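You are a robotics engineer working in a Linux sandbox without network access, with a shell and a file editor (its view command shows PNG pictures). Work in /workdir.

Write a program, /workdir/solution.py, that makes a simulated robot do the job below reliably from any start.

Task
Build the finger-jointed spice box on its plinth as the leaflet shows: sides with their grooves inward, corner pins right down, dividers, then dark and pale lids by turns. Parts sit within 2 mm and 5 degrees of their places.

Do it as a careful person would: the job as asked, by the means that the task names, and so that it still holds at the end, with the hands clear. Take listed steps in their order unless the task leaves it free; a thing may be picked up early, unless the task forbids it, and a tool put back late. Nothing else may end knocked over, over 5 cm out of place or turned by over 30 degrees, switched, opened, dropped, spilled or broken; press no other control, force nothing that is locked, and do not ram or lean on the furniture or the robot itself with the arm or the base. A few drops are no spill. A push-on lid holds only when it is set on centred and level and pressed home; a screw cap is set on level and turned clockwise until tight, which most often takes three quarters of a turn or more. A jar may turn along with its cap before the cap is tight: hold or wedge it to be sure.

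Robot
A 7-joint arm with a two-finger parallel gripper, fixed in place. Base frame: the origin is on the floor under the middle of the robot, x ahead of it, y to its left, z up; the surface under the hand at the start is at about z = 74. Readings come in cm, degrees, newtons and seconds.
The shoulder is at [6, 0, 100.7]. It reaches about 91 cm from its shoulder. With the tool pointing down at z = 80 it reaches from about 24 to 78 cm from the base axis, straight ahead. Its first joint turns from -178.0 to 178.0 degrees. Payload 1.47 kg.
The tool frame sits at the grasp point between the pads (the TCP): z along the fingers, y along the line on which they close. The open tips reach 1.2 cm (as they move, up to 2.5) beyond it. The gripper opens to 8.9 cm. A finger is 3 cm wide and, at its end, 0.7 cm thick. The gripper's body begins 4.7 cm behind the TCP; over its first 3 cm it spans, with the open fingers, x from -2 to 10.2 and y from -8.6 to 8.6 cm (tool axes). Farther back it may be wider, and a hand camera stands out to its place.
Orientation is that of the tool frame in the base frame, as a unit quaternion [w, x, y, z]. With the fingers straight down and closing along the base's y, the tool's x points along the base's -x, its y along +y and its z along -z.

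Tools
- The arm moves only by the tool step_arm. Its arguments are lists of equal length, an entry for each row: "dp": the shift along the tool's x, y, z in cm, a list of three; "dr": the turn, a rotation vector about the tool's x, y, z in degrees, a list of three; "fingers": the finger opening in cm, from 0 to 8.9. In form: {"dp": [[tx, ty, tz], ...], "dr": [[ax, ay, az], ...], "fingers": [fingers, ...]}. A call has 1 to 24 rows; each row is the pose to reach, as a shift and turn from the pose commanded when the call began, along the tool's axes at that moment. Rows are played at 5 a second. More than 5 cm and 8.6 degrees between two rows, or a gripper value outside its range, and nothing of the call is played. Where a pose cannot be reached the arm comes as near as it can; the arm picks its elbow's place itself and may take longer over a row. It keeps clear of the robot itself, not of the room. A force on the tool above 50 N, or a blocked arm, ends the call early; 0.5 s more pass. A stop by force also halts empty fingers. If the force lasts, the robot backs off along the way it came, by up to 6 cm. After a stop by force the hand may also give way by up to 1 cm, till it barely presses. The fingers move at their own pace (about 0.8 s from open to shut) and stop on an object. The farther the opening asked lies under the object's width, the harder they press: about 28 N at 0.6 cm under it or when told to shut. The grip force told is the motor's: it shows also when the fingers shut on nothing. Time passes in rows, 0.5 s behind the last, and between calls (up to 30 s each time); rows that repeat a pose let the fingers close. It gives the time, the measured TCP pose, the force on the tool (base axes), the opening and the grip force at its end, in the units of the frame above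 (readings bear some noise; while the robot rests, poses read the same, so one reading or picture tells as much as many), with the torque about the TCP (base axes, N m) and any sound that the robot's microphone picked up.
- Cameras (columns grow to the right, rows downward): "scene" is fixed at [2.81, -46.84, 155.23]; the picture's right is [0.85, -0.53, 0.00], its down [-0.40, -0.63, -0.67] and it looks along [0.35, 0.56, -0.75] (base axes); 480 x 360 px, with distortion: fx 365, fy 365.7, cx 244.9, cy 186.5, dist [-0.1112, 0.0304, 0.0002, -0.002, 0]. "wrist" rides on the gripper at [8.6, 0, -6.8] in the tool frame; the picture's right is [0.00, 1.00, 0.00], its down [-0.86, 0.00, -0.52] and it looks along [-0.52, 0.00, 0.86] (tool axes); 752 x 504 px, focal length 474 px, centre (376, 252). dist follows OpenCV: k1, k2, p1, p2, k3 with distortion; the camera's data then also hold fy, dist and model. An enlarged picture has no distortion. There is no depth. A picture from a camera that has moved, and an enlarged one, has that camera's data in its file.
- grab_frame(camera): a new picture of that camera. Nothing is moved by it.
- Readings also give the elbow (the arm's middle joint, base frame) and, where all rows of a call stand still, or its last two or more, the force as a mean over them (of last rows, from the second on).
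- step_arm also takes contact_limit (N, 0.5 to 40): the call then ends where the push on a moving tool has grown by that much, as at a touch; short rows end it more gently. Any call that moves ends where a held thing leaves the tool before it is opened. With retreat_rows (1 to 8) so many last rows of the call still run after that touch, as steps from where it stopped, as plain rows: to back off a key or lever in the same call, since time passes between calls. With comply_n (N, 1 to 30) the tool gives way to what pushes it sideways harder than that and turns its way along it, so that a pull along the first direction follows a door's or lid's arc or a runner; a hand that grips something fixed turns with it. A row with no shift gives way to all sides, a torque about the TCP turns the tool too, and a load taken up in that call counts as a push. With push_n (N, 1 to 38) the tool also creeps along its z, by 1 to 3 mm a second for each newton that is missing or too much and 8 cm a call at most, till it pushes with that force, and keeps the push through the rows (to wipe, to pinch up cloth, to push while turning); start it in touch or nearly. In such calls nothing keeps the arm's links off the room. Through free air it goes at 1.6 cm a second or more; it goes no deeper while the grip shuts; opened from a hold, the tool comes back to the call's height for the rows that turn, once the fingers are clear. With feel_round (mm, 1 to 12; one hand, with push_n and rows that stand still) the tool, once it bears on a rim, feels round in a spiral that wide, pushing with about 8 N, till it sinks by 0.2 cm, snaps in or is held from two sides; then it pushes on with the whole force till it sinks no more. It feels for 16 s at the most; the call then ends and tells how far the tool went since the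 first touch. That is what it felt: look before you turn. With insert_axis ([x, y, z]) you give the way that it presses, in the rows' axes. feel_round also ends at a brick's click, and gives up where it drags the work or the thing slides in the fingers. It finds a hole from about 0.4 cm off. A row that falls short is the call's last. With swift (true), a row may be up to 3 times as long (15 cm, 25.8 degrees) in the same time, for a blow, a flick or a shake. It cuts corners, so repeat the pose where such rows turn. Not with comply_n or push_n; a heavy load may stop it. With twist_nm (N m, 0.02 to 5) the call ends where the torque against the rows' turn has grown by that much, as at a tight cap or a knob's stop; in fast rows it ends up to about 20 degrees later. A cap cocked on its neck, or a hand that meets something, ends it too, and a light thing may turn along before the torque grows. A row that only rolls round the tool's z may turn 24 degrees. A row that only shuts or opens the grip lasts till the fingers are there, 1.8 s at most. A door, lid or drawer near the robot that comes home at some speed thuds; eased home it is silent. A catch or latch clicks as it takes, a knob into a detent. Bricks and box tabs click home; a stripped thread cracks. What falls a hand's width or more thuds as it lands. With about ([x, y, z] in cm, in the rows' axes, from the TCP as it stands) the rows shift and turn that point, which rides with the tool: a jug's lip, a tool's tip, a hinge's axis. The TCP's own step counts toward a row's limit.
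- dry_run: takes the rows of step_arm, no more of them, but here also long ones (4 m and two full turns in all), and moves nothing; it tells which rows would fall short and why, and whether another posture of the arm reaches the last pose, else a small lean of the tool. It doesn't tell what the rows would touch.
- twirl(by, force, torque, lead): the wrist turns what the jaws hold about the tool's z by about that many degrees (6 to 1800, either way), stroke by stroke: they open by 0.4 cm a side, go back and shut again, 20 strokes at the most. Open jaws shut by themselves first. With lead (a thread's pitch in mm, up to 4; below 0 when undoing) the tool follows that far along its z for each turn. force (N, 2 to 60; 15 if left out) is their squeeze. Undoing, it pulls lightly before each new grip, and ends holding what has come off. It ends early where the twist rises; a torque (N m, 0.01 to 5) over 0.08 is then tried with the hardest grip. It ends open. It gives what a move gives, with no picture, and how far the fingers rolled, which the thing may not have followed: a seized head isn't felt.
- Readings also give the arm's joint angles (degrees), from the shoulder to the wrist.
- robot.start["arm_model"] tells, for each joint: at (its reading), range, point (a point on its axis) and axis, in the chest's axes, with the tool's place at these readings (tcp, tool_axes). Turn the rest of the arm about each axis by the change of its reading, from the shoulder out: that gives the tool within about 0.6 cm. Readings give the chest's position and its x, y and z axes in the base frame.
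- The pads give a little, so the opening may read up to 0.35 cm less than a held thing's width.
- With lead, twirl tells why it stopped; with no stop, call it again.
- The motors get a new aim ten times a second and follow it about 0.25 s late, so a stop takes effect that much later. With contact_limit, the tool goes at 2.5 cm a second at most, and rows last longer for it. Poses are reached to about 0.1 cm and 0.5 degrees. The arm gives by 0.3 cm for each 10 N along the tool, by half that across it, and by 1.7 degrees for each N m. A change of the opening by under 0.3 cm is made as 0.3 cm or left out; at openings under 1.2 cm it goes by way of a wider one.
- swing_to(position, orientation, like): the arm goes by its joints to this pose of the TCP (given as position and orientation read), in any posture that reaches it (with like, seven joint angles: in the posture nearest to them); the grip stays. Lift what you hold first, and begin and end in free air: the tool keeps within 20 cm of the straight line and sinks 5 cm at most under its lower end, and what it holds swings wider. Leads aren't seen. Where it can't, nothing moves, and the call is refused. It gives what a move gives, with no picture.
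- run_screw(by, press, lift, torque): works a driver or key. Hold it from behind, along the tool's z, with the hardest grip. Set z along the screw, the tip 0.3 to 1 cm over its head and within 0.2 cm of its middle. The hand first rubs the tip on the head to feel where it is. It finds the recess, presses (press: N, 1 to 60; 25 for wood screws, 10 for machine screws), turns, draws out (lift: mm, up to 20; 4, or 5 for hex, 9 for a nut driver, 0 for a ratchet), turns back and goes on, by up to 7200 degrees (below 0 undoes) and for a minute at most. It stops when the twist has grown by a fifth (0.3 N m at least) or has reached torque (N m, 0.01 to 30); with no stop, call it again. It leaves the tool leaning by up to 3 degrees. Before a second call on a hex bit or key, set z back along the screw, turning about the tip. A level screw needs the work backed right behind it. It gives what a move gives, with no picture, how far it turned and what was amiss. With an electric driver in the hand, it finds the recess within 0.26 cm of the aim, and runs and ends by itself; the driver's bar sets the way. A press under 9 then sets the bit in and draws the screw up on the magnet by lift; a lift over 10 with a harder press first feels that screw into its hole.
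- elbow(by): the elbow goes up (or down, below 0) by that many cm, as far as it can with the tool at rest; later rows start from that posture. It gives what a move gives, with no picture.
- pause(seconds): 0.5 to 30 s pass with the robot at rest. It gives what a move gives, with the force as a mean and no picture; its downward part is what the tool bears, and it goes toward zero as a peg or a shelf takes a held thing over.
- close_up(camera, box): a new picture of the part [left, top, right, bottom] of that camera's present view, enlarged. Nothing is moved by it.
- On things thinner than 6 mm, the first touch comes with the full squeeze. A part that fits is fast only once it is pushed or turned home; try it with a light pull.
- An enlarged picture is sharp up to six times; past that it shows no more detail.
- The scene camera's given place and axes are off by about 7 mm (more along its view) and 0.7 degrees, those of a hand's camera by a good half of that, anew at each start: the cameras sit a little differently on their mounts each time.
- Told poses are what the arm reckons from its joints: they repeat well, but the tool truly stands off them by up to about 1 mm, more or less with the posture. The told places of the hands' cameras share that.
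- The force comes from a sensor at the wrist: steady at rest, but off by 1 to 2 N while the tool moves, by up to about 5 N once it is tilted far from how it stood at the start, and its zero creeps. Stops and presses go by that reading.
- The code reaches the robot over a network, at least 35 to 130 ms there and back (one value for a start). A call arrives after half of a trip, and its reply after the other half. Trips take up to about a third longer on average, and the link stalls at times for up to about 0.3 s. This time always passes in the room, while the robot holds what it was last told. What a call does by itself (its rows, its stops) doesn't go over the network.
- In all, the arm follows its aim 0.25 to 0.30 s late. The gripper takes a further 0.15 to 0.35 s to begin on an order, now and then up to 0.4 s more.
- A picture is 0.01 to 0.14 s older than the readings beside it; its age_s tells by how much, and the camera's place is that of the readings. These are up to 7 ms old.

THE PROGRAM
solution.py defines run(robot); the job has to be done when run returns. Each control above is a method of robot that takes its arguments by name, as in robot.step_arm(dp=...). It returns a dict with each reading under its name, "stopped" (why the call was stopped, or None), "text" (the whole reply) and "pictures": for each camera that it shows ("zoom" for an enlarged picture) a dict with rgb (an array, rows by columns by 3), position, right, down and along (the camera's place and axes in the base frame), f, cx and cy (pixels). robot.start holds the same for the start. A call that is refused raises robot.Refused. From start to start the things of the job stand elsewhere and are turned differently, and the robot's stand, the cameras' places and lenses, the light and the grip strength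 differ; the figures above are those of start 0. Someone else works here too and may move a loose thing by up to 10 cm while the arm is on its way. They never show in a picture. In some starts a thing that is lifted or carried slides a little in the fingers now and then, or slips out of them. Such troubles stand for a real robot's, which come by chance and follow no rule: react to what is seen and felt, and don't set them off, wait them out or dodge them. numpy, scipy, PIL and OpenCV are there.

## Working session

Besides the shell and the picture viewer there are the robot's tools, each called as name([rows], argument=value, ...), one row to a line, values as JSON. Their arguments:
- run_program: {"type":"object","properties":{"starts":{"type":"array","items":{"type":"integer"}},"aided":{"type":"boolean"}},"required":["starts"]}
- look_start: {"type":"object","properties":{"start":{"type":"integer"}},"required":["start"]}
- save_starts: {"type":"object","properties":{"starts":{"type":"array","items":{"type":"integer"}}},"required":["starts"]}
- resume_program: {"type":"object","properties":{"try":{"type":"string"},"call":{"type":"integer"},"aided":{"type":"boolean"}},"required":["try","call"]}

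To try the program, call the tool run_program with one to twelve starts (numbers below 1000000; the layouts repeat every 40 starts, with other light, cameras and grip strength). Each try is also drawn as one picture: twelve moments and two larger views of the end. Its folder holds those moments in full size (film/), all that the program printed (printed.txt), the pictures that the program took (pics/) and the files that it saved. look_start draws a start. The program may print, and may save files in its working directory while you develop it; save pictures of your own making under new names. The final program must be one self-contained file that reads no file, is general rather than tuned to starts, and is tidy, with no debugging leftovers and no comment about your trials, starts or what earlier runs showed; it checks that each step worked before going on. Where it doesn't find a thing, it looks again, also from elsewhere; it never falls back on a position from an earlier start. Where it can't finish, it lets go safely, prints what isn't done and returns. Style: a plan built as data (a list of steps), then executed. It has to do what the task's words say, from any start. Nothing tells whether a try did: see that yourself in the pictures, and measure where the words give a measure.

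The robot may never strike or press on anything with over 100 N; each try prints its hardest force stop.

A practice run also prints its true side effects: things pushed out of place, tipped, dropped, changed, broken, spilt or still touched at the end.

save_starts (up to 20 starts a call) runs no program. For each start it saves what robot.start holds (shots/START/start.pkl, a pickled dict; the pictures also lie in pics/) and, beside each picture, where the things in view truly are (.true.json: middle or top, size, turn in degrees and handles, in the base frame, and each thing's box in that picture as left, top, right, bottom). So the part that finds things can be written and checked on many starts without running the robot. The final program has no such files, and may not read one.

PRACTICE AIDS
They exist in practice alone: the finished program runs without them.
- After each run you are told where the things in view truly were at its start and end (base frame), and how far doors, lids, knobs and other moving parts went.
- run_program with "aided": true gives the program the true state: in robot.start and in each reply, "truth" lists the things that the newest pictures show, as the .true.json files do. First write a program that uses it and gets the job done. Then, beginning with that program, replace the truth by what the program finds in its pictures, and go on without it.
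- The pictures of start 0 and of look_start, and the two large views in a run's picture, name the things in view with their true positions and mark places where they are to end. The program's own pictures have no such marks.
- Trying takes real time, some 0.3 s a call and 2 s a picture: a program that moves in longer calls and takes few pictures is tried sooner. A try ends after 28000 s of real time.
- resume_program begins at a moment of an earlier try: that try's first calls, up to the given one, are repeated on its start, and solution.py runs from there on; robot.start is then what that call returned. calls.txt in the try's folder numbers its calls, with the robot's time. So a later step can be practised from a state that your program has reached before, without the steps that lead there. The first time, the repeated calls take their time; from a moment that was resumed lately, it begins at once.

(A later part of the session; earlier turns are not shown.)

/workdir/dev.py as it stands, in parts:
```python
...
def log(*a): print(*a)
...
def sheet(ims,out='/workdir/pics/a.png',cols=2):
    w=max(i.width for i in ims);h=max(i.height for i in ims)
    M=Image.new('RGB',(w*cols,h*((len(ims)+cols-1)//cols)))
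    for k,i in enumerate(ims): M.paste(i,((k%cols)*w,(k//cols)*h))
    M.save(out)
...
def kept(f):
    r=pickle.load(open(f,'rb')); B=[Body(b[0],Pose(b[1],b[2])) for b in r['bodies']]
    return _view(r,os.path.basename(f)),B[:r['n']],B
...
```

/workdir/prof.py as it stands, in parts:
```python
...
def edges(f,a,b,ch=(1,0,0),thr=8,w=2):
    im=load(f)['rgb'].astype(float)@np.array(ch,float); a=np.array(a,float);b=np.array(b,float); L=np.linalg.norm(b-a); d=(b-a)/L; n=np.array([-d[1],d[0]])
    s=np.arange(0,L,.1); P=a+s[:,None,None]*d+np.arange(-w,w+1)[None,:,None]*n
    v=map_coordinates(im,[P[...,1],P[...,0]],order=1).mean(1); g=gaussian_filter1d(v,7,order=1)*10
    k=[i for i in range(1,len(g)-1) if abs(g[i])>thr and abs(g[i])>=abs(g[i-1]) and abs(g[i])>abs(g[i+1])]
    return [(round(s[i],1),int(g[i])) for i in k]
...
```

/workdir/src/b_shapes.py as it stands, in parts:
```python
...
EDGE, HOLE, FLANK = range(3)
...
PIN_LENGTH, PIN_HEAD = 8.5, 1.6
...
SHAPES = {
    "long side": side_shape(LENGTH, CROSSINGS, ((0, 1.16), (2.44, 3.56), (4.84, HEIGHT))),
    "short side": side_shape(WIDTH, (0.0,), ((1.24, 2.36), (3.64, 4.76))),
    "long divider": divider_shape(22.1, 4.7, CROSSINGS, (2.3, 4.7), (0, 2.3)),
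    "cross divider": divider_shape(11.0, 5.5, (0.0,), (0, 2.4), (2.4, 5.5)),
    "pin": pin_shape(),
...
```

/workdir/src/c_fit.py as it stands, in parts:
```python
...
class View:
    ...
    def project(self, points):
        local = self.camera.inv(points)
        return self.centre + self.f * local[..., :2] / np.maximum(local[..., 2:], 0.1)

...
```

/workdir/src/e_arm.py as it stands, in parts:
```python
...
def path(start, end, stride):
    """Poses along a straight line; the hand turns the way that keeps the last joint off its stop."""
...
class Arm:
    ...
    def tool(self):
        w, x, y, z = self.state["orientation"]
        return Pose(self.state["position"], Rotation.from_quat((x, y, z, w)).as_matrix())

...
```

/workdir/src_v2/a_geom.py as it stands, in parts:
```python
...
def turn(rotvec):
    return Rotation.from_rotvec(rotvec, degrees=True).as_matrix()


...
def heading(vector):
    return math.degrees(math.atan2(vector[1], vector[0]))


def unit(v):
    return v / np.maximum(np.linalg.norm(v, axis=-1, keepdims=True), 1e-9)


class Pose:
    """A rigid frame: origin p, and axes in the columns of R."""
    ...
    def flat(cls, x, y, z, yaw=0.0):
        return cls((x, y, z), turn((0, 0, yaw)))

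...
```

```bash
cd /workdir && cat src/e_*.py src/f_*.py; cat t35.py inject.py dev.py devtail.py build.py lg.sh
```

```text
# ---------------------------------------------------------------- the arm

SHOULDER = np.array([6.0, 0.0, 100.7])
WRIST_BACK, WRIST_ASIDE, ARM_SPAN = 24.7, 7.6, 64.9
DOWN = np.diag([-1.0, 1.0, -1.0])
WIDE_OPEN = 8.9
GIVE = np.array([0.015, 0.015, 0.03])       # cm for each newton along the tool's axes
PLUMB = -31.0                               # the lean at which the hand camera looks straight down


class Trouble(Exception):
    """Something did not go as it should; the step is taken up again."""


class OutOfReach(Trouble):
    """The arm has run out of reach in the posture that it is in."""


def pointing(yaw, lean=0.0):
    """The tool's axes when the camera looks along yaw; a lean below zero lifts the camera."""
    return turn((0, 0, yaw)) @ turn((0, -lean, 0)) @ DOWN


def bearing(pose):
    """The hand's yaw from the arm's direction. The last joint has its stop near 0 and 360."""
    return (heading(pose.R[:, 1]) - 90 - heading(pose.p - SHOULDER)) % 360


def spare_reach(pose):
    axis = pose.R[:, 2]
    wrist = pose.p - WRIST_BACK * axis - SHOULDER
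    return ARM_SPAN - math.hypot(wrist @ axis, np.linalg.norm(np.cross(wrist, axis)) - WRIST_ASIDE)


def within_reach(pose, spare):
    """The pose, drawn in toward the robot as far as need be."""
    inward = 0.25 * unit((SHOULDER - pose.p) * (1, 1, 0))
    return next((near for near in (pose.shifted(k * inward) for k in range(200)) if spare_reach(near) > spare), pose)


def path(start, end, stride):
    """Poses along a straight line; the hand turns the way that keeps the last joint off its stop."""
    def state(pose):
        level = turn((0, 0, 90 - heading(pose.R[:, 1]))) @ pose.R @ DOWN
        return np.concatenate([pose.p, [bearing(pose)], rotvec(level)])

    first, last = state(start), state(end)
    for count in itertools.count(max(1, math.ceil(np.linalg.norm(end.p - start.p) / stride))):
        poses = [Pose(s[:3], turn((0, 0, s[3] + heading(s[:3] - SHOULDER))) @ turn(s[4:]) @ DOWN)
                 for s in np.linspace(first, last, count + 1)]
        if all(np.trace(a.R.T @ b.R) > 1 + 2 * math.cos(math.radians(8)) for a, b in zip(poses, poses[1:])):
            return poses[1:]


class Arm:
    """Moves the tool in the base frame, and keeps track of the pose that is commanded."""

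    def __init__(self, robot):
        self.robot, self.state = robot, robot.start
        self.aim, self.opening = self.tool, WIDE_OPEN
        self.mount, self.seats = Body("mount", Pose(), Shape()), []

    @property
    def tool(self):
        w, x, y, z = self.state["orientation"]
        return Pose(self.state["position"], Rotation.from_quat((x, y, z, w)).as_matrix())

    @property
    def width(self):
        return self.state["width"]

    @property
    def force(self):
        return np.array(self.state["contact_force"])

    def play(self, poses, **options):
        """Runs through the poses. Returns whether a touch ended it early."""
        for first in range(0, len(poses), 24):
            rows, before = poses[first:first + 24], self.force
            shifts, turns = zip(*(pose.offset_from(self.aim) for pose in rows))
            try:
                self.state = self.robot.step_arm(dp=np.array(shifts).tolist(), dr=np.array(turns).tolist(),
                                                 fingers=[min(self.opening, WIDE_OPEN)] * len(rows), **options)
            except self.robot.Refused as refusal:
                raise Trouble(str(refusal)) from refusal
            if "heard" in self.state["text"]: log("  SOUND", self.state["text"].split("heard")[1][:40].replace("\n", " "))  #D
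            if self.state["stopped"]: log("  STOP", self.state["stopped"][:40], self.force, self.width)  #D
            if "as much as was asked" in (self.state["stopped"] or ""):
                way, tool = unit(rows[-1].p - self.aim.p), self.tool
                pushed = tool.p - tool.R @ (GIVE * (tool.R.T @ (self.force - before)))
                on_line = self.aim.p + way * ((pushed - self.aim.p) @ way)
                self.aim = Pose(on_line if math.dist(on_line, pushed) < 0.1 else pushed, self.aim.R)      # it may have given way
                return True
            if self.state["stopped"] or "out of reach" in self.state["text"]:
                self.aim = self.tool
                raise Trouble(self.state["stopped"]) if self.state["stopped"] else OutOfReach("a pose was out of reach")
            self.aim = rows[-1]
        return False

    def route(self, stops, stride):
        """The poses on the way through the stops, ending with a short rest."""
        poses = [self.aim]
        for stop in stops:
            poses += path(poses[-1], stop, stride)
        return poses[1:] + poses[-1:] * 2

    def move(self, *stops, stride=4.5):
        self.play(self.route(stops, stride))

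    def wait(self, seconds):
        self.state = self.robot.pause(seconds=seconds)

    def feel(self, goal, stride, limit=5.0):
        """Goes straight toward goal. Returns whether it touched something on the way."""
        return self.play(path(self.aim, goal, stride), contact_limit=limit)

    def grip(self, opening):
        self.opening = opening
        self.play([self.aim])

    def swing(self, pose):
        """Goes to pose in the posture with the elbow up if it can, which also renews the commanded pose."""
        x, y, z, w = Rotation.from_matrix(pose.R).as_quat()
        like = [heading(pose.p - SHOULDER), 0, 0, 110, 0, 70, 180 - bearing(pose)]
        with suppress(self.robot.Refused):
            self.state = self.robot.swing_to(position=pose.p.tolist(), orientation=[w, x, y, z], like=like)
            self.aim = self.tool if self.state["stopped"] else pose
            log("  swing", self.state["joint angles"], self.state["stopped"], (self.tool.p - pose.p))  #D
        self.move(pose)

    def look(self):
        """A view from the hand camera, whose told place is steadier than the tool's own reading."""
        reply = self.robot.grab_frame(camera="wrist")
        View.truth = reply.get("truth")  #D
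        picture = reply["pictures"]["wrist"]
        self.seats.append(self.tool.inv @ camera_of(picture))
        return View(picture, camera_of(picture) @ self.seat.inv, self.width, self.mount)

    @property
    def seat(self):
        """The camera's told place on the tool."""
        return Pose(np.mean([s.p for s in self.seats], 0), Rotation.from_matrix([s.R for s in self.seats]).mean().as_matrix())


# ---------------------------------------------------------------- grasps

FINGER = 3.0                # how wide a finger is
PAD = np.mgrid[-1.5:1.5:31j, 0:1, -3:0:31j].reshape(3, -1).T        # points on a pad, from the middle of its end
PLAY = 1.2                  # how much wider than a part the fingers open
STAND_OFF = 4.0             # how far from a grasp the last look is taken
HOPELESS = 100.0            # the cost of what cannot be done


@cache
def hand_points(width):
    """Points on the hand's body and on its fingers, in the tool's frame."""
    blocks = ((4.0, 13.0 + width / 2, (-7.7, -2.5)), (7.6, 11.0, (-15.0, -5.5)), ((-6.5, -3.8), 5.0, (-13.0, -7.5)),
              ((6.8, 10.6), 4.0, (-9.0, -4.7)), (11.0, 11.0, (-30.0, -15.0)))
    fingers = hand_shape(width).boxes[:4]
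    tips = np.vstack([surface(box, 0.2) for box in fingers[:2]])
    return (np.vstack([surface(block(*ranges), 2.5) for ranges in blocks]),
            np.vstack([surface(box, 0.7) for box in fingers] + [tips[tips[:, 2] == tips[:, 2].max()]]))


@dataclass
class Grasp:
    pose: Pose              # the tool, in the part's frame
    width: float
    cost: float

    def effort(self, pose, obstacles, lift=12.0):
        """How awkward this grasp is on a part at that pose: for tilt, reach, the last joint and room."""
        tool = pose @ self.pose
        tilt, roll = math.degrees(math.acos(-tool.R[2, 2] * 0.9999)), abs(math.degrees(math.asin(tool.R[2, 1] * 0.9999)))
        joint = 180 - abs(bearing(tool) - 180)
        if tilt > 66 or roll > 48 or joint < 10:
            return HOPELESS
        raised = tool.shifted(lift * UP)
        reach = min(spare_reach(tool), spare_reach(raised))
        if reach < 0.5:
            return HOPELESS
        body, fingers = hand_points(self.width + PLAY)
        room = min(clearance(np.vstack([tool(body), raised(body)]), obstacles), 2.5 + 12 * clearance(tool(fingers) + 0.1 * UP, obstacles))
        if room < 0.3:
            return HOPELESS
        return (5 * max(3 - reach, 0) + max(60 - joint, 0) ** 2 / 150 + (180 - joint) / 200
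                + 3 * max(2.5 - room, 0) ** 2 + (tilt / 30) ** 2 + (roll / 15) ** 2)


@dataclass
class Ridge:
    """A stretch of a part that the fingers can straddle. Its frame has x along it and z out of the part."""
    frame: Pose
    width: float            # between the pads
    depth: float            # how far down over it the fingers go
    half: float = 0.0       # how far along it they may sit

    def grasps(self, shape, leans, turns, shares):
        for lean, yaw, shift in itertools.product(leans, turns, {self.half * share for share in shares}):
            axes = pointing(yaw, lean)
            pad = (PAD + finger_tip(self.width) * UP) @ axes.T
            level = pad[:, 2].min() + self.depth
            x, y, _ = pad[pad[:, 2] < level].mean(0)
            pose = self.frame @ Pose((shift - x, -y, -level), axes)
            if clearance(pose(hand_points(self.width)[0]), [Body("part", Pose(), shape)]) > 0:
                yield Grasp(pose, self.width, abs(lean) / 10 + abs(shift) / 1.5 + 3 * (self.depth < 1))


def board_ridges(length, thickness, height):
    """A board's top edge and foot edge, and its two faces."""
    def frame(roll, out):
        return Pose(UP * height / 2, turn((roll, 0, 0))) @ Pose(UP * out)

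    half, depths = length / 2 - 2.5, {thickness - 0.04, min(thickness - 0.04, 0.75)}
    return ([Ridge(frame(roll, height / 2), thickness, 2.4, half) for roll in (0, 180)]
            + [Ridge(frame(roll, thickness / 2), height, depth, half) for roll in (90, -90) for depth in depths])


@dataclass
class Handling:
    """How a kind of part is held and put in."""
    ridges: list            # it is put in by the first one
    turns: tuple            # the ways that the hand may stand to that one
    twins: list             # the turns about its middle that leave it looking the same
    entry: float            # how far over its seat it may first touch
    guides: tuple = ()      # the kinds of part that its two ends are lined up with
    touch: float = 3.5      # the force that tells that it has missed the way in
    probes: int = 1         # in how many steps it enters; that force is read at rest after each
    home: float = 1.3       # from this far over its seat it is let go and pressed home
    lowest: float = -1.2    # how far the fingers may take it
    pressed: float = -0.8   # how far they may press it; a load on a lid would wedge the sides apart
    freedom: tuple = ()     # what the camera can tell of how it lies in the fingers
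    slips: tuple = tuple(Pose(-drop * UP) for drop in np.arange(0.2, 1.7, 0.1))     # how it may have moved in them


def side_handling(length, guides):
    return Handling(board_ridges(length - 2 * JOINT_DEPTH, WALL, HEIGHT), (0, 180), [(0, 0, 0)], HEIGHT, guides,
                    freedom=(0.04, 0.05, 0.04, 0.05, 0.2, 0.1))


def divider_handling(length, height, guides, **depths):
    return Handling(board_ridges(length, PLY, height), (0, 180), HALF_TURN, HEIGHT - FLOOR, guides, 1.2, 7, **depths)


LONG, SHORT = ("long side",), ("short side",)
HALF_TURN = [(0, 0, 0), (0, 0, 180)]
PIN_RIDGES = [Ridge(Pose(UP * PIN_LENGTH), 1.1, 1.3), Ridge(Pose((0.55, 0, 7.7), turn((0, 90, 0))), 1.1, 1.02),
              Ridge(Pose((0.285, 0, 3.3), turn((0, 90, 0))), 0.57, 0.55, 1.8)]
LID_RIDGES = [Ridge(Pose(UP * KNOB_TOP), 2 * KNOB, 1.65), Ridge(Pose(R=turn((180, 0, 0))), 5.4, 1.4, 3.0)]
LID = Handling(LID_RIDGES, tuple(range(0, 360, 15)), HALF_TURN, LID_TOP, 2 * LONG, home=0.35, lowest=0.1, pressed=0.1,
               freedom=(0.04, 0.05, 0.04, 0.05, 0.2, 3))
HANDLING = {
    "long side": side_handling(LENGTH, ()),
    "short side": side_handling(WIDTH, 2 * LONG),
    "pin": Handling(PIN_RIDGES, (0,), [(0, 0, a) for a in range(0, 360, 30)], PIN_LENGTH - PIN_HEAD, LONG + SHORT, 12.0, lowest=0.15),
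    "long divider": divider_handling(22.1, 4.7, 2 * SHORT),
    "cross divider": divider_handling(11.0, 5.5, 2 * LONG, home=2.1, lowest=1.85),
    "dark lid": LID,
    "pale lid": LID,
}


@dataclass
class Move:
    cost: float
    part: Body
    pose: Pose              # the part's pose, or the twin of it that the grasp is meant for
    grasp: Grasp
    goal: Pose              # a seat in the plinth's frame if the move is final, else a rest
    final: bool


def twins(kind, pose):
    return [pose @ Pose(R=turn(twin)).about(SHAPES[kind].middle) for twin in HANDLING[kind].twins]


@cache
def seating_grasps(kind):
    handling = HANDLING[kind]
    return list(handling.ridges[0].grasps(SHAPES[kind], range(0, -51, -10), handling.turns, (0, -0.32, 0.32, -0.64, 0.64)))


@cache
def all_grasps(kind):
    return [grasp for ridge in HANDLING[kind].ridges
            for grasp in ridge.grasps(SHAPES[kind], range(-60, 61, 15), (0, 180), (-1, -1 / 3, 1 / 3, 1))]      # clear of slots and grooves


def laid_flat(kind, stand):
    """The poses in which a board can lie on a rack, to be taken from another direction."""
    shape = SHAPES[kind]
    middle = UP * (stand.shape.corners[:, 2].max() + shape.size[1] / 2)
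    return [stand.pose @ Pose(middle, turn((0, 0, yaw)) @ turn((roll, 0, 0))) @ Pose(-shape.middle)
            for yaw in range(0, 360, 45) for roll in (90, -90)]


def on_end(kind, stand):
    """The poses in which a part can stand on one end in a slot, to be taken by another face."""
    shape, poses = SHAPES[kind], []
    roll, middle = (90, (0, 0, LID_TOP / 2)) if kind.endswith("lid") else (0, shape.middle)
    spare = (stand.shape.size[0] - 2.2) / 2 - 3.5
    for end, yaw, x in itertools.product((-90, 90), (0, 180), (-spare, 0, spare)):
        axes = turn((0, 0, yaw)) @ turn((0, end, 0)) @ turn((roll, 0, 0))
        poses.append(stand.pose @ Pose((x, 0, shape.size[0] / 2), axes) @ Pose(-np.array(middle)))
    return poses
from dev import *
import time
fs=[]
for d in sorted(glob.glob('runs/0[123][0459]_*')):
    if not os.path.exists(d+'/log.txt') or int(d[5:8])<19: continue
    step=''
    for l in open(d+'/log.txt'):
        if l.startswith('=='): step=l
        if 'pin' in step and '[v' in l:
            fs+=glob.glob(d+'/'+l.split('[')[-1][:4]+'_hold.pk')
def pin_slip(pose, pads, view):
    rims = SHAPES["pin"].edges[SHAPES["pin"].edges[:, 13] == EDGE, :3]
    foot, head = view.project(pose([(0, 0, 0), (0, 0, PIN_LENGTH)]))
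    way, steps = unit(head - foot), np.arange(-45, math.dist(foot, head) + 35, 0.25)
    colours = sum(view.colours(foot + np.outer(steps, way) + aside * way[::-1] * (1, -1)) for aside in (-1.5, 0, 1.5)) / 3
    blueness = np.log((colours[:, 2] + 8) / (colours[:, 0] + 8))
    brass = np.cumsum(np.clip(np.median(blueness) + 0.3 - blueness, -0.2, 0.2))
    ends = steps[[brass.argmin(), brass.argmax()]]
    def misfit(slip):
        along = (view.project((pads @ slip @ pads.inv @ pose)(rims)) - foot) @ way
        return math.dist((along.min(), along.max()), ends)
    slip = min((Pose(-drop * UP, turn((0, tilt, 0))) for drop in np.arange(-0.2, 1.2, 0.05) for tilt in np.arange(-12, 12, 0.2)), key=misfit)
    return slip, misfit(slip), blueness
rows=[]
for f in fs:
    v,B,S=kept(f); part=B[0]; t=time.time()
    pads = Pose.flat(*v.tool((0, 0, 1.9)), heading(v.tool.R[:, 1]) - 90)
    slip,m,bl=pin_slip(part.pose,pads,v); rows.append(np.clip((bl[::2][:500]+1.5)*150,0,255)[None].repeat(8,0))
    print(f[5:22],'drop %.2f tilt %.1f misfit %.1f'%(-slip.p[2],rotvec(slip.R)[1],m),'%.1fs'%(time.time()-t),flush=True)
w=min(r.shape[1] for r in rows); Image.fromarray(np.vstack([r[:,:w] for r in rows]).astype(np.uint8)).resize((w*2,len(rows)*12)).save('pics/a.png')

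def _truth(kind):
    name = {"pin": "pin", "dark lid": "walnut bay", "pale lid": "pine bay", "long side": "long finger", "short side": "short finger"}.get(kind, kind)
    return [(x["centre"], x.get("yaw"), x.get("tilt")) for x in View.truth or [] if name in x["name"]]

_take, _choose, _again, _build = Builder.take, Builder.choose, Builder.find_again, Builder.build
_S = dict(done=set(), rng=None)
CHANCE = {"long side": 0.35, "short side": 0.35, "pin": 0.3, "long divider": 1.0, "cross divider": 0.6, "dark lid": 0.3, "pale lid": 0.3}
def choose(self, step):
    _S["step"] = step
    return _choose(self, step)
def take(self, part, grasp):
    _take(self, part, grasp)
    step, arm = _S["step"], self.arm
    rng = _S["rng"] = _S["rng"] or np.random.default_rng(int(abs(self.home.p.sum()) * 1000))
    if step in _S["done"]: return
    _S["done"].add(step)
    if rng.random() > CHANCE[part.kind]: return
    top = self.raised(arm.aim); carry = rng.random() < 0.15
    if carry:
        self.rise(); end = self.raised(self.home @ step.seat @ self.hold.inv)
        poses = [self.raised(p) for p in arm.route([end], 4.2)]; n = int(rng.integers(0, max(len(poses) - 4, 1)))
        if n: arm.play(poses[:n])
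        rest = poses[n:n + 5]
    else:
        poses = arm.route([top], 3.0); n = max(len(poses) - int(rng.integers(2, 5)), 1)
        arm.play(poses[:n]); rest = poses[n:]
    log("INJECT", part.kind, "carry" if carry else "lift", n)
    arm.opening = grasp.width + 0.6
    arm.play(rest); arm.grip(0.0)
    raise Trouble("injected drop")
def find_again(self, part):
    _again(self, part); log("  truth", _truth(part.kind))
Builder.take, Builder.choose, Builder.find_again = take, choose, find_again

_advance = Builder.advance
def advance(self, step):
    _S["fails"] = _S.get("fails", 0)
    if _S["fails"] >= 3: raise SystemError
    try:
        _advance(self, step); _S["fails"] = 0
    except Trouble as t:
        if "cannot be taken" in str(t) or "to be seen" in str(t): _S["fails"] += 1
        raise
Builder.advance = advance
_run = run
def run(robot):
    try: _run(robot)
    except SystemError: print("gave up")
import pickle,glob,os,json,sys
exec(''.join(open(f).read() for f in sorted(glob.glob('/workdir/src/[a-z]_*.py'))))
def log(*a): print(*a)
def keep(*a): pass
from PIL import Image, ImageDraw
np.set_printoptions(precision=3,suppress=True,linewidth=170)
def tool_of(st):
    q=st['orientation']; return Pose(st['position'],Rotation.from_quat(list(q[1:])+[q[0]]).as_matrix())
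def view_of(f,mount):
    r=pickle.load(open(f,'rb')); st=r.get('state',r); p=r['pictures'].get('wrist') or r['pictures']['zoom']
    v=View(p,tool_of(st),st['width'],mount); v.truth=r.get('truth'); v.name=os.path.basename(f); return v
def draw(view,bodies,scene=(),sc=1.0,reach=2):
    im=Image.fromarray(view.rgb).resize((int(752*sc),int(504*sc)),Image.LANCZOS); d=ImageDraw.Draw(im)
    for b in bodies:
        l=outline(b,view,list(dict.fromkeys(list(bodies)+list(scene))))
        if not len(l.local): continue
        l.search(reach)
        for p,m,f,w in zip((l.pixels()+.5)*sc,l.misses(),l.found,l.weight):
            c=('lime' if w>.5 else 'cyan') if f and abs(m)<1.5 else 'red'
            d.rectangle([p[0]-.6,p[1]-.6,p[0]+.6,p[1]+.6],fill=c)
    d.text((3,3),getattr(view,'name',''),fill='yellow')
    return im
def sheet(ims,out='/workdir/pics/a.png',cols=2):
    w=max(i.width for i in ims);h=max(i.height for i in ims)
    M=Image.new('RGB',(w*cols,h*((len(ims)+cols-1)//cols)))
    for k,i in enumerate(ims): M.paste(i,((k%cols)*w,(k//cols)*h))
    M.save(out)
def ps(p): return f"{p.p} {rotvec(p.R)}"
KIND={'long finger-jointed side':'long side','short finger-jointed side':'short side','long divider':'long divider','cross divider':'cross divider','brass corner pin':'pin','walnut bay lid':'dark lid','pine bay lid':'pale lid'}
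def bodies_of(truth):
    return [Body(KIND[t['name']],Pose.flat(t['centre'][0],t['centre'][1],t['foot_top_z'][0],t['yaw'])) for t in truth if t['name'] in KIND]
def slabs(B):
    return [Body('rack',b.pose,Shape().solid('dark',[block(30,8,(-.4,1.4)) if b.kind!='pin' else block(4,4,(-.6,3))])) for b in B if 'lid' not in b.kind]
def fitted(s):
    p,R,L=pickle.load(open(f'runs/008_start{s}/fit.pk','rb'))
    return Body('mount',Pose(p,R),Shape()),[Body(k,Pose(a,b)) for k,a,b in L]
def _view(r,name=''):
    told=Pose(*r['told'])
    pic=dict(rgb=cv2.imdecode(r['rgb'],1),f=r['f'],cx=r['centre'][0]+.5,cy=r['centre'][1]+.5,position=told.p,right=told.R[:,0],down=told.R[:,1],along=told.R[:,2])
    v=View(pic,Pose(*r['tool']),1,Body('mount',Pose(*r['mount']),Shape())); v.hand.shape.boxes=r['hand']; v.name=name; v.truth=r.get('truth')
    return v
def kept(f):
    r=pickle.load(open(f,'rb')); B=[Body(b[0],Pose(b[1],b[2])) for b in r['bodies']]
    return _view(r,os.path.basename(f)),B[:r['n']],B
def kept_all(f):
    r=pickle.load(open(f,'rb')); B=[Body(b[0],Pose(b[1],b[2])) for b in r['bodies']]
    return [_view(v,f[5:]) for v in r['views']],r['kind'],r['line'],r['likely'] and Pose(*r['likely']),B
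def state(run,n):
    import types
    f=sorted(glob.glob(f'runs/{run}*'))[-1]+f'/state_{n:02d}.pk'
    class U(pickle.Unpickler):
        def find_class(s,m,n): return globals()[n] if n in globals() and not m.startswith(('numpy','scipy')) else super().find_class(m,n)
    t,b=U(open(f,'rb')).load(); b.placed={PLAN[k]:p for k,p in b.placed.items()}
    for x in b.scene+b.lost: x.shape=SHAPES[x.kind]
    return b


import pickle, time
np.set_printoptions(precision=2, suppress=True, linewidth=200)
_LOG = open("log.txt", "w"); _N = [0, 0]
def log(*a):
    print(*[round(float(x), 3) if isinstance(x, (float, np.floating)) else x for x in a], file=_LOG, flush=True)
def ps(p): return f"{p.p} {rotvec(p.R).round(1)}"
def _view(view):
    return dict(rgb=cv2.imencode(".png", view.rgb)[1], f=view.f, centre=view.centre, told=(view.told.p, view.told.R), tool=(view.tool.p, view.tool.R),
                mount=(view.mount.pose.p, view.mount.pose.R), hand=view.hand.shape.boxes, truth=getattr(view, "truth", None))
def keep(view, name, bodies, scene):
    _N[0] += 1
    every = list(dict.fromkeys(list(bodies) + list(scene)))
    pickle.dump(dict(_view(view), n=len(bodies), bodies=[(b.kind, b.pose.p, b.pose.R) for b in every]), open(f"v{_N[0]:03d}_{name}.pk", "wb"))
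    log(f"      [v{_N[0]:03d}]")
def keep_all(views, name, kind, line, likely, survey):
    _N[0] += 1
    pickle.dump(dict(views=[_view(v) for v in views], kind=kind, line=line, likely=likely and (likely.p, likely.R), bench=survey.bench,
                     bodies=[(b.kind, b.pose.p, b.pose.R) for b in survey.scene]), open(f"v{_N[0]:03d}_{name}.pk", "wb"))
    log(f"  examine {kind} {line[0]}      [v{_N[0]:03d}]")

import sys, types, base64, zlib
def _module():
    m = types.ModuleType(__name__); m.__dict__.update(_G); sys.modules[__name__] = m
_G = globals()
def dump(builder):
    _module(); arm = builder.arm; robot, state, placed = arm.robot, arm.state, builder.placed
    arm.robot = arm.state = None; builder.placed = {PLAN.index(s): p for s, p in placed.items()}
    pickle.dump((state["t"], builder), open(f"state_{_N[1]:02d}.pk", "wb")); log(f"  (state {_N[1]})"); _N[1] += 1
    arm.robot, arm.state, builder.placed = robot, state, placed
def resumed(robot, blob):
    _module(); t, builder = pickle.loads(zlib.decompress(base64.b64decode(blob)))
    builder.arm.robot, builder.arm.state = robot, robot.start
    builder.placed = {PLAN[k]: p for k, p in builder.placed.items()}
    for b in builder.scene + builder.lost: b.shape = SHAPES[b.kind]
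    log("RESUMED", t, robot.start["t"])
    return builder
import glob,sys,re,base64,zlib
src=''.join(open(f).read() for f in sorted(glob.glob('/workdir/src/[a-z]_*.py')))
if 'final' in sys.argv:
    src=''.join(l for l in src.splitlines(True) if not l.rstrip().endswith('#D'))
else:
    src+=open('/workdir/devtail.py').read()
    if 'resume' in sys.argv:   # build.py resume RUN N [RUN N ...]
        args=[a for a in sys.argv[2:] if not a.endswith('.py')]; blobs={}
        for run,n in zip(args[::2],map(int,args[1::2])):
            d=sorted(glob.glob(f'/workdir/runs/{run}*'))[-1]
            t=[float(l.split()[-1]) for l in open(d+'/log.txt') if l.startswith('==')]
            blobs[t[n]]=base64.b64encode(zlib.compress(open(f'{d}/state_{n:02d}.pk','rb').read())).decode()
            calls=[l.split() for l in open(d+'/calls.txt') if l[0].isdigit()]
            print(d, 'call', [c for c in calls if float(c[1])<=t[n]+.04][-2:])
        src+=f"\nBLOBS={blobs!r}\n"+open('/workdir/resumetail.py').read()
    for a in sys.argv:
        if a.endswith('.py') and a!=sys.argv[0]: src+=open(a).read()
open('/workdir/solution.py','w').write(src)
compile(src,'s','exec'); print(len(src.splitlines()),'lines')
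#!/bin/bash
d=$(ls -d runs/$1* | tail -1); cut -c1-230 $d/log.txt | grep -v '^found\|^  swing\|STOP stopped in row [0-9]*: the force on' | sed ':a;N;$!ba;s/\n      \[v/ [v/g' | sed 's/  */ /g; s/\[ /[/g; s/ \]/]/g'
```

```bash
cd /workdir && export OMP_NUM_THREADS=1 && cat > t36.py <<'E'
from dev import *
fs=[]
for d in sorted(glob.glob('runs/0[123][0-9]_*')):
    if not os.path.exists(d+'/log.txt') or int(d[5:8])<19: continue
    step=''
    for l in open(d+'/log.txt'):
        if l.startswith('=='): step=l
        if 'pin' in step and '[v' in l:
            fs+=glob.glob(d+'/'+l.split('[')[-1][:4]+'_hold.pk')
def pin_lean(pose, pads, view, th=0.3, asides=(-1,0,1)):
    foot, head = view.project(pose([(0, 0, 0), (0, 0, PIN_LENGTH)]))
    way, steps = unit(head - foot), np.arange(-45, 90, 0.25)
    colours = sum(view.colours(foot + np.outer(steps, way) + aside * way[::-1] * (1, -1)) for aside in asides) / len(asides)
    blueness = np.log((colours[:, 2] + 8) / (colours[:, 0] + 8))
    tip = steps[np.cumsum(np.clip(np.median(blueness[steps>40]) + th - blueness, -0.2, 0.2)).argmin()]
    rims = SHAPES["pin"].edges[SHAPES["pin"].edges[:, 13] == EDGE, :3]
    def misfit(tilt):
        return abs(((view.project((pads @ Pose(R=turn((0,tilt,0))) @ pads.inv @ pose)(rims)) - foot) @ way).min() - tip)
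    return min(np.arange(-12,12,0.1), key=misfit)
R=[]
for f in fs:
    v,B,S=kept(f); part=B[0]
    pads = Pose.flat(*v.tool((0, 0, 1.9)), heading(v.tool.R[:, 1]) - 90)
    r=[pin_lean(part.pose,pads,v,th) for th in (0.3,0.4,0.5)]
    R.append(r); print(f[5:22],np.round(r,1),flush=True)
R=np.array(R); print(np.median(R,0), np.percentile(R,[5,25,75,95],axis=0))
E
python3 t36.py | awk '{printf "%s%s", $0, (NR%3?"  | ":"\n")}'
```

```text
019_start44/v037_ [-1.  -0.7 -0.6]  | 019_start44/v038_ [-1.  -0.6 -0.4]  | 019_start44/v043_ [-0.6 -0.3 -0.1]
019_start44/v044_ [-0.5 -0.2 -0.1]  | 019_start44/v049_ [-4.2 -1.4 -1. ]  | 019_start44/v050_ [-3.4 -1.1 -0.9]
019_start44/v055_ [-0.2 -0.   0.1]  | 019_start44/v056_ [-0.1 -0.   7.9]  | 019_start45/v035_ [-2.5 -1.  -0.7]
019_start45/v036_ [-2.  -0.7 -0.5]  | 019_start45/v041_ [-9.5 -5.  -1.7]  | 019_start45/v042_ [-3.2  5.1  5.2]
019_start45/v047_ [-2.6 -1.  -0.7]  | 019_start45/v048_ [-3.5 -0.9 -0.6]  | 019_start45/v053_ [-1.  -0.6 -0.4]
019_start45/v054_ [-0.4 -0.3  6.4]  | 019_start46/v035_ [-1.1 -0.8 -0.6]  | 019_start46/v036_ [-1.  -0.7 -0.5]
019_start46/v041_ [-0.9 -0.3 11.9]  | 019_start46/v042_ [-0.4  7.5 11.9]  | 019_start46/v047_ [-1.1 -0.6 -0.5]
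019_start46/v048_ [-0.9 -0.6 -0.5]  | 019_start46/v053_ [-0.6 -0.5 -0.3]  | 019_start46/v054_ [-0.4  0.1  7.1]
019_start47/v035_ [-3.9 -1.  -0.6]  | 019_start47/v036_ [-2.2 -0.6 -0.3]  | 019_start47/v041_ [-1.4 -0.3  0.2]
019_start47/v042_ [-0.3 -0.2  7.3]  | 019_start47/v047_ [-1.6 -0.5 -0.3]  | 019_start47/v048_ [-3.  -0.3 -0.1]
019_start47/v053_ [-0.5 -0.2 -0. ]  | 019_start47/v054_ [-0.2 -0.1 -0. ]  | 023_start48/v035_ [-0.8 -0.5 -0.3]
023_start48/v040_ [-0.3 -0.1  8.4]  | 023_start48/v045_ [-3.8 -1.3 -0.7]  | 023_start48/v050_ [-0.5 -0.3 -0.2]
023_start49/v041_ [-1.  -0.6 -0.5]  | 023_start49/v046_ [-0.2 -0.1  7.9]  | 023_start49/v051_ [-1.6 -0.7 -0.6]
023_start49/v056_ [-0.2 -0.   7.6]  | 023_start50/v035_ [-1.1 -0.8 -0.6]  | 023_start50/v040_ [-0.3 -0.2 -0. ]
023_start50/v045_ [-4.3 -0.9 -0.5]  | 023_start50/v050_ [-0.4 -0.3 -0.2]  | 023_start51/v035_ [-0.4 -0.3 -0.1]
023_start51/v040_ [ 7.4  7.6 11.9]  | 023_start51/v045_ [-5.7 -2.2 -0.6]  | 023_start51/v050_ [-0.5 -0.3 -0.3]
023_start52/v036_ [-0.6 -0.3 -0.2]  | 023_start52/v041_ [-0.2  7.4  7.6]  | 023_start52/v046_ [-5.9 -1.6 -0.6]
023_start52/v051_ [0.3 0.4 7.2]  | 023_start53/v036_ [-1.  -0.5 -0.3]  | 023_start53/v041_ [-0.5 -0.3  7.2]
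023_start53/v046_ [-4.  -1.  -0.7]  | 023_start53/v051_ [-0.5 -0.3 -0.2]  | 023_start54/v035_ [-0.9 -0.7 -0.6]
023_start54/v040_ [-0.1 -0.   0.2]  | 023_start54/v045_ [-2.5 -1.  -0.6]  | 023_start54/v050_ [-0.8 -0.6 -0.5]
023_start55/v035_ [-0.7 -0.4 -0.3]  | 023_start55/v040_ [-0.   0.2  8.4]  | 023_start55/v041_ [-1.8 -1.4 11.9]
023_start55/v042_ [-5.  -4.6 11.9]  | 023_start55/v043_ [-8.2 -8.  11.9]  | 023_start55/v044_ [-8.4 -7.9  3.3]
023_start55/v054_ [4.  4.  4.1]  | 023_start55/v055_ [3.8 3.9 4. ]  | 024_start56/v035_ [-1.9 -0.4 -0.2]
024_start56/v040_ [-0.3 -0.2  7.3]  | 024_start56/v045_ [-5.2 -3.  -0.6]  | 024_start56/v050_ [0.4 7.5 7.6]
024_start57/v059_ [-1.8 -1.  -0.7]  | 024_start57/v064_ [-0.6 -0.5  7.6]  | 024_start57/v069_ [-6.9 -2.5 -1.4]
024_start57/v074_ [-0.4 -0.1 -0. ]  | 024_start58/v047_ [-1.  -0.5 -0.3]  | 024_start58/v052_ [-0.6 -0.5  6.9]
024_start58/v057_ [-4.8 -1.2 -0.8]  | 024_start58/v062_ [-0.6 -0.5  7.1]  | 024_start59/v037_ [-0.5 -0.3 -0.2]
024_start59/v042_ [-0.6 -0.4 -0.2]  | 024_start59/v047_ [-4.1 -1.  -0.7]  | 024_start59/v052_ [-0.6 -0.5 -0.3]
025_start60/v047_ [-1.3 -0.4 -0.2]  | 025_start60/v056_ [0.1 7.8 8.3]  | 025_start60/v061_ [-5.2 -1.5 -0.3]
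025_start60/v070_ [-0.8 -0.7  7.7]  | 025_start96/v043_ [-0.9 -0.6 -0.4]  | 025_start96/v048_ [0.5 0.6 8.4]
025_start96/v053_ [-3.4 -1.8 -1.4]  | 025_start96/v058_ [0.2 0.3 8.2]  | 030_start110/v035 [-1.8 -0.5 -0.2]
030_start110/v040 [0.2 0.3 8. ]  | 030_start110/v045 [-2.2 -0.9 -0.6]  | 030_start110/v046 [-5.8 -4.7 -4.4]
030_start110/v047 [-8.4 -7.7 -7.4]  | 030_start110/v052 [0.7 7.9 8.1]  | 030_start136/v042 [-0.9 -0.5 -0.3]
030_start136/v052 [-4.1 -3.9 -3.8]  | 030_start136/v053 [-12. -12. -12.]  | 030_start136/v058 [-3.8 -1.  -0.7]
030_start136/v063 [0.7 8.  8. ]  | [-0.9 -0.5 -0.2] [[-6.8  -4.69 -1.4 ]  |  [-2.8  -1.   -0.6 ]
 [-0.4  -0.2   7.1 ]  |  [ 0.49  7.49 11.55]]  | 
```

```bash
cd /workdir && ./lg.sh 023_start55 | sed -n '/right short side/,/corner pin 3/p' | cut -c1-210
```

```text
== right short side 219.9
 (state 3)
choice 0.2 True [29.09 41.95 74.2] [-0. 0. 95.5] grasp [-0. -0. 6.22] [180. -0. 0.] 1.4 goal [-11.45 0. 0.] [0. -0. -90.]
 sight 0.98 [-0.02 -0. 0.03] [0.07 0.16 -0.01] [v025]
 sight 0.98 [0.01 0. 0.03] [0.1 -0.05 -0.06] [v026]
 gripped 1.4 24.1 [-0.1 -0.3 0.3] [v027]
 lined up [0.01 -0.12 0.] [-0.04 -0.05 0.]
 hold 0.95 0.85 [-0. -0.02 0.01] [0.01 0.06 0.08]
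 box [0.05 0.04] -0.037 [v028]
 hold 0.96 0.88 [-0. -0. 0.01] [0. 0.06 0.01]
 box [0.03 0.06] -0.043 [v029]
 hold 0.97 0.92 [-0. -0. 0.01] [0. 0.01 0.01]
 box [0.04 0.03] -0.041 [v030]
 ledge True 0.096 [-0.5 -0.3 0.9] aim-tool [0.01 -0. -0.04]
 slid False [0. -0.5 0.5] [-0.04 -0.01 0.1]
 inspect [-0.12 -0.03]1.0 [-0.05 0.03]1.0 [0.05 -0.02]1.0 [-0.09 -0.]1.0 [v031]
== corner pin 1 267.3
 (state 4)
choice 0.1 True [28.76 -31.6 74.41] [0. 0. 120.] grasp [-0. 0. 9.82] [0. 180. 0.] 1.1 goal [11.45 5.9 -0.9] [-0. 0. 120.]
 sight 0.71 [0.05 -0.02 -0.01] [0.11 -0.02 -0.04] [v032]
 sight 0.87 [0.04 -0.04 -0.01] [-0.04 -0.03 0.03] [v033]
 gripped 1.08 23.8 [-0.2 -0.2 0.5] [v034]
 lined up [0.03 0.03 0.] [0.03 0.03 0.]
 box [0. 0.] 0.004 [v035]
 lowered (0, 0, 0) 0.148 [-0.3 -0.3 -0.3] [0.04, -0.04, -0.02] aim-tool [-0. 0.03 0.]
 pressed 2.5 True -0.01 0.035 [-0.3 -0.5 1.4]
 inspect [-0.12 -0.04]1.0 [-0.04 0.03]1.0 [0.04 -0.03]1.0 [-0.1 0.]1.0 [v036]
== corner pin 2 320.3
 (state 5)
choice 0.1 True [33.47 -32.44 74.4] [0. 0. 120.] grasp [-0. 0. 9.82] [0. 180. 0.] 1.1 goal [11.45 -5.9 -0.9] [-0. 0. 120.]
 sight 0.73 [0.08 -0.07 -0.03] [0.06 -0.04 -0.03] [v037]
 sight 0.86 [0.04 0. -0.01] [0.07 -0.06 -0.01] [v038]
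 gripped 1.08 23.9 [0. -0.5 0.2] [v039]
 lined up [0.03 0.13 0.] [0.03 0.13 0.]
 box [0.02 0.03] -0.032 [v040]
 lowered (0, 0, 0) 5.643 [-0.1 0.1 0.5] [0.04, -0.01, -0.02] aim-tool [-0.09 -0.09 -0.03]
 box [-0.04 0.04] 0.103 [v041]
 lowered (0, 0.09, 0) 5.573 [-0.1 -0.2 0.] [0.05, 0.0, -0.02] aim-tool [-0.27 -0.14 -0.01]
 box [0. 0.05] 0.105 [v042]
 lowered (0, -0.09, 0) 5.443 [-0.2 -0.4 0.9] [0.02, -0.07, -0.01] aim-tool [-0.61 -0.32 -0.04]
 box [0.1 0.04] -0.037 [v043]
 lowered (0.15, 0, 0) 6.683 [-0.3 0.1 0.2] [-0.01, -0.02, -0.01] aim-tool [-0.68 -0.38 -0.06]
 box [-0.01 0.03] 0.078 [v044]
 lowered (-0.15, 0, 0) 0.323 [-0.3 -0.5 2.5] [0.01, 0.09, 0.0] aim-tool [-0.7 -0.33 -0.17]
 pressed 2.5 True 0.263 0.275 [0. -0.1 0.6]
 pressed 6.0 False -0.8 -0.835 [-0.3 0. 0.1]
TROUBLE the pin is not right down
== corner pin 2 411.0
 (state 6)
 examine pin [42.99 21.53 73.81] [v045]
 identify [(0.36, -0.02), (0.52, -0.07), (0.44, -0.12), (0.48, 0.01), (0.31, -0.16)]
 examine pin [47.59 21.65 77.46] [v046]
 identify [(0.43, -0.11), (0.39, -0.12), (0.51, -2.15), (0.6, -0.12), (0.36, -0.16)]
 examine pin [47.59 21.65 77.46] [v047]
 identify [(0.65, -0.11), (0.53, -0.11), (0.49, -0.06), (0.53, -0.11), (0.26, -0.17)]
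 examine pin [43.77 22.01 73.81] [v048]
 identify [(0.6, -0.03), (0.51, -0.02), (0.5, -0.03), (0.43, -0.18), (0.35, -0.13)]
 examine pin [47.59 21.65 77.46] [v049]
 identify [(0.62, -0.08), (0.6, -0.03), (0.56, -0.03), (0.61, -0.02), (0.39, -0.15)]
 examine pin [33.99 24.41 73.81] [v050]
 identify [(0.73, -0.03), (0.51, 0.03), (0.46, 0.04), (0.54, 0.04), (0.3, -0.13)]
 level 0.729 0.834 4.573
choice 0.2 True [35.32 21.96 76.18] [0. 0. -140.7] grasp [-0. 0. 9.82] [0. 180. 0.] 1.1 goal [11.45 -5.9 -0.9] [0. -0. 90.]
 sight 0.83 [-0.03 -0.02 0.] [0.01 0.01 0.] [v051]
 sight 0.79 [0. 0.01 -0.02] [0.01 0.01 -0.01] [v052]
 gripped 1.08 23.7 [-0.7 -0.3 -0.6] [v053]
 lined up [-0.04 0.12 0.] [-0.04 0.12 0.]
 box [0.07 -0.03] -0.108 [v054]
 lowered (0, 0, 0) 6.923 [-0.7 0.1 -0.4] [0.02, -0.13, -0.03] aim-tool [-0.07 -0.08 -0.01]
 box [-0.01 -0.02] -0.051 [v055]
 lowered (0, 0.09, 0) 0.853 [-0.4 -1.1 9.7] [-0.04, -0.07, 0.0] aim-tool [-0.29 -0.06 -0.7]
 pressed 2.5 False -0.8 -0.765 [-0.8 -0.2 -0.1]
TROUBLE the pin is not right down
== corner pin 2 677.3
 (state 7)
 examine pin [42.57 21.19 73.81] [v056]
 identify [(0.62, -0.03), (0.4, 0.11), (1.0, -0.03), (0.73, 0.0), (0.5, -0.11)]
 level 1.0 1.0 1.439
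choice 100.2 True [39.68 21.17 77.44] [-126.6 -1.5 -126.6] grasp [-0. 0. 9.82] [0. 180. 0.] 1.1 goal [11.45 -5.9 -0.9] [-0. -0. 150.]
TROUBLE the pin cannot be taken as it lies
== corner pin 2 729.1
 (state 8)
choice 100.2 True [39.68 21.17 77.44] [-126.6 -1.5 -126.6] grasp [-0. 0. 9.82] [0. 180. 0.] 1.1 goal [11.45 -5.9 -0.9] [-0. -0. 150.]
TROUBLE the pin cannot be taken as it lies
== corner pin 2 745.9
 (state 9)
choice 100.2 True [39.68 21.17 77.44] [-126.6 -1.5 -126.6] grasp [-0. 0. 9.82] [0. 180. 0.] 1.1 goal [11.45 -5.9 -0.9] [-0. -0. 150.]
TROUBLE the pin cannot be taken as it lies
== corner pin 2 762.8
 (state 10)
choice 100.2 True [39.68 21.17 77.44] [-126.6 -1.5 -126.6] grasp [-0. 0. 9.82] [0. 180. 0.] 1.1 goal [11.45 -5.9 -0.9] [-0. -0. 150.]
TROUBLE the pin cannot be taken as it lies
== corner pin 2 778.1
 (state 11)
choice 100.2 True [39.68 21.17 77.44] [-126.6 -1.5 -126.6] grasp [-0. 0. 9.82] [0. 180. 0.] 1.1 goal [11.45 -5.9 -0.9] [-0. -0. 150.]
TROUBLE the pin cannot be taken as it lies
== corner pin 2 791.5
 (state 12)
choice 100.2 True [39.68 21.17 77.44] [-126.6 -1.5 -126.6] grasp [-0. 0. 9.82] [0. 180. 0.] 1.1 goal [11.45 -5.9 -0.9] [-0. -0. 150.]
TROUBLE the pin cannot be taken as it lies
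== corner pin 2 806.7
 (state 13)
choice 100.2 True [39.68 21.17 77.44] [-126.6 -1.5 -126.6] grasp [-0. 0. 9.82] [0. 180. 0.] 1.1 goal [11.45 -5.9 -0.9] [-0. -0. 150.]
TROUBLE the pin cannot be taken as it lies
== corner pin 2 820.3
 (state 14)
choice 100.2 True [39.68 21.17 77.44] [-126.6 -1.5 -126.6] grasp [-0. 0. 9.82] [0. 180. 0.] 1.1 goal [11.45 -5.9 -0.9] [-0. -0. 150.]
TROUBLE the pin cannot be taken as it lies
== corner pin 2 836.1
 (state 15)
choice 100.2 True [39.68 21.17 77.44] [-126.6 -1.5 -126.6] grasp [-0. 0. 9.82] [0. 180. 0.] 1.1 goal [11.45 -5.9 -0.9] [-0. -0. 150.]
TROUBLE the pin cannot be taken as it lies
== corner pin 2 852.3
 (state 16)
choice 100.2 True [39.68 21.17 77.44] [-126.6 -1.5 -126.6] grasp [-0. 0. 9.82] [0. 180. 0.] 1.1 goal [11.45 -5.9 -0.9] [-0. -0. 150.]
TROUBLE the pin cannot be taken as it lies
```

```bash
cd /workdir && export OMP_NUM_THREADS=1 && cat > t37.py <<'E'
from dev import *
L=['019_start45/v041','019_start45/v042','023_start51/v040','024_start57/v069','023_start55/v042','030_start110/v046','030_start136/v053','030_start110/v052']
ims=[]
for n in L:
    v,B,S=kept(glob.glob('runs/'+n+'_hold.pk')[0]); p=v.project(B[0].pose((0,0,0)))
    im=Image.fromarray(v.rgb).crop((int(p[0])-45,int(p[1])-55,int(p[0])+45,int(p[1])+95)).resize((360,600),Image.LANCZOS)
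    d=ImageDraw.Draw(im); d.text((3,3),n,fill='yellow'); d.line((150,222,165,222),fill='red'); ims.append(im)
sheet(ims,cols=4)
E
python3 t37.py
```

```text
(no output)
```

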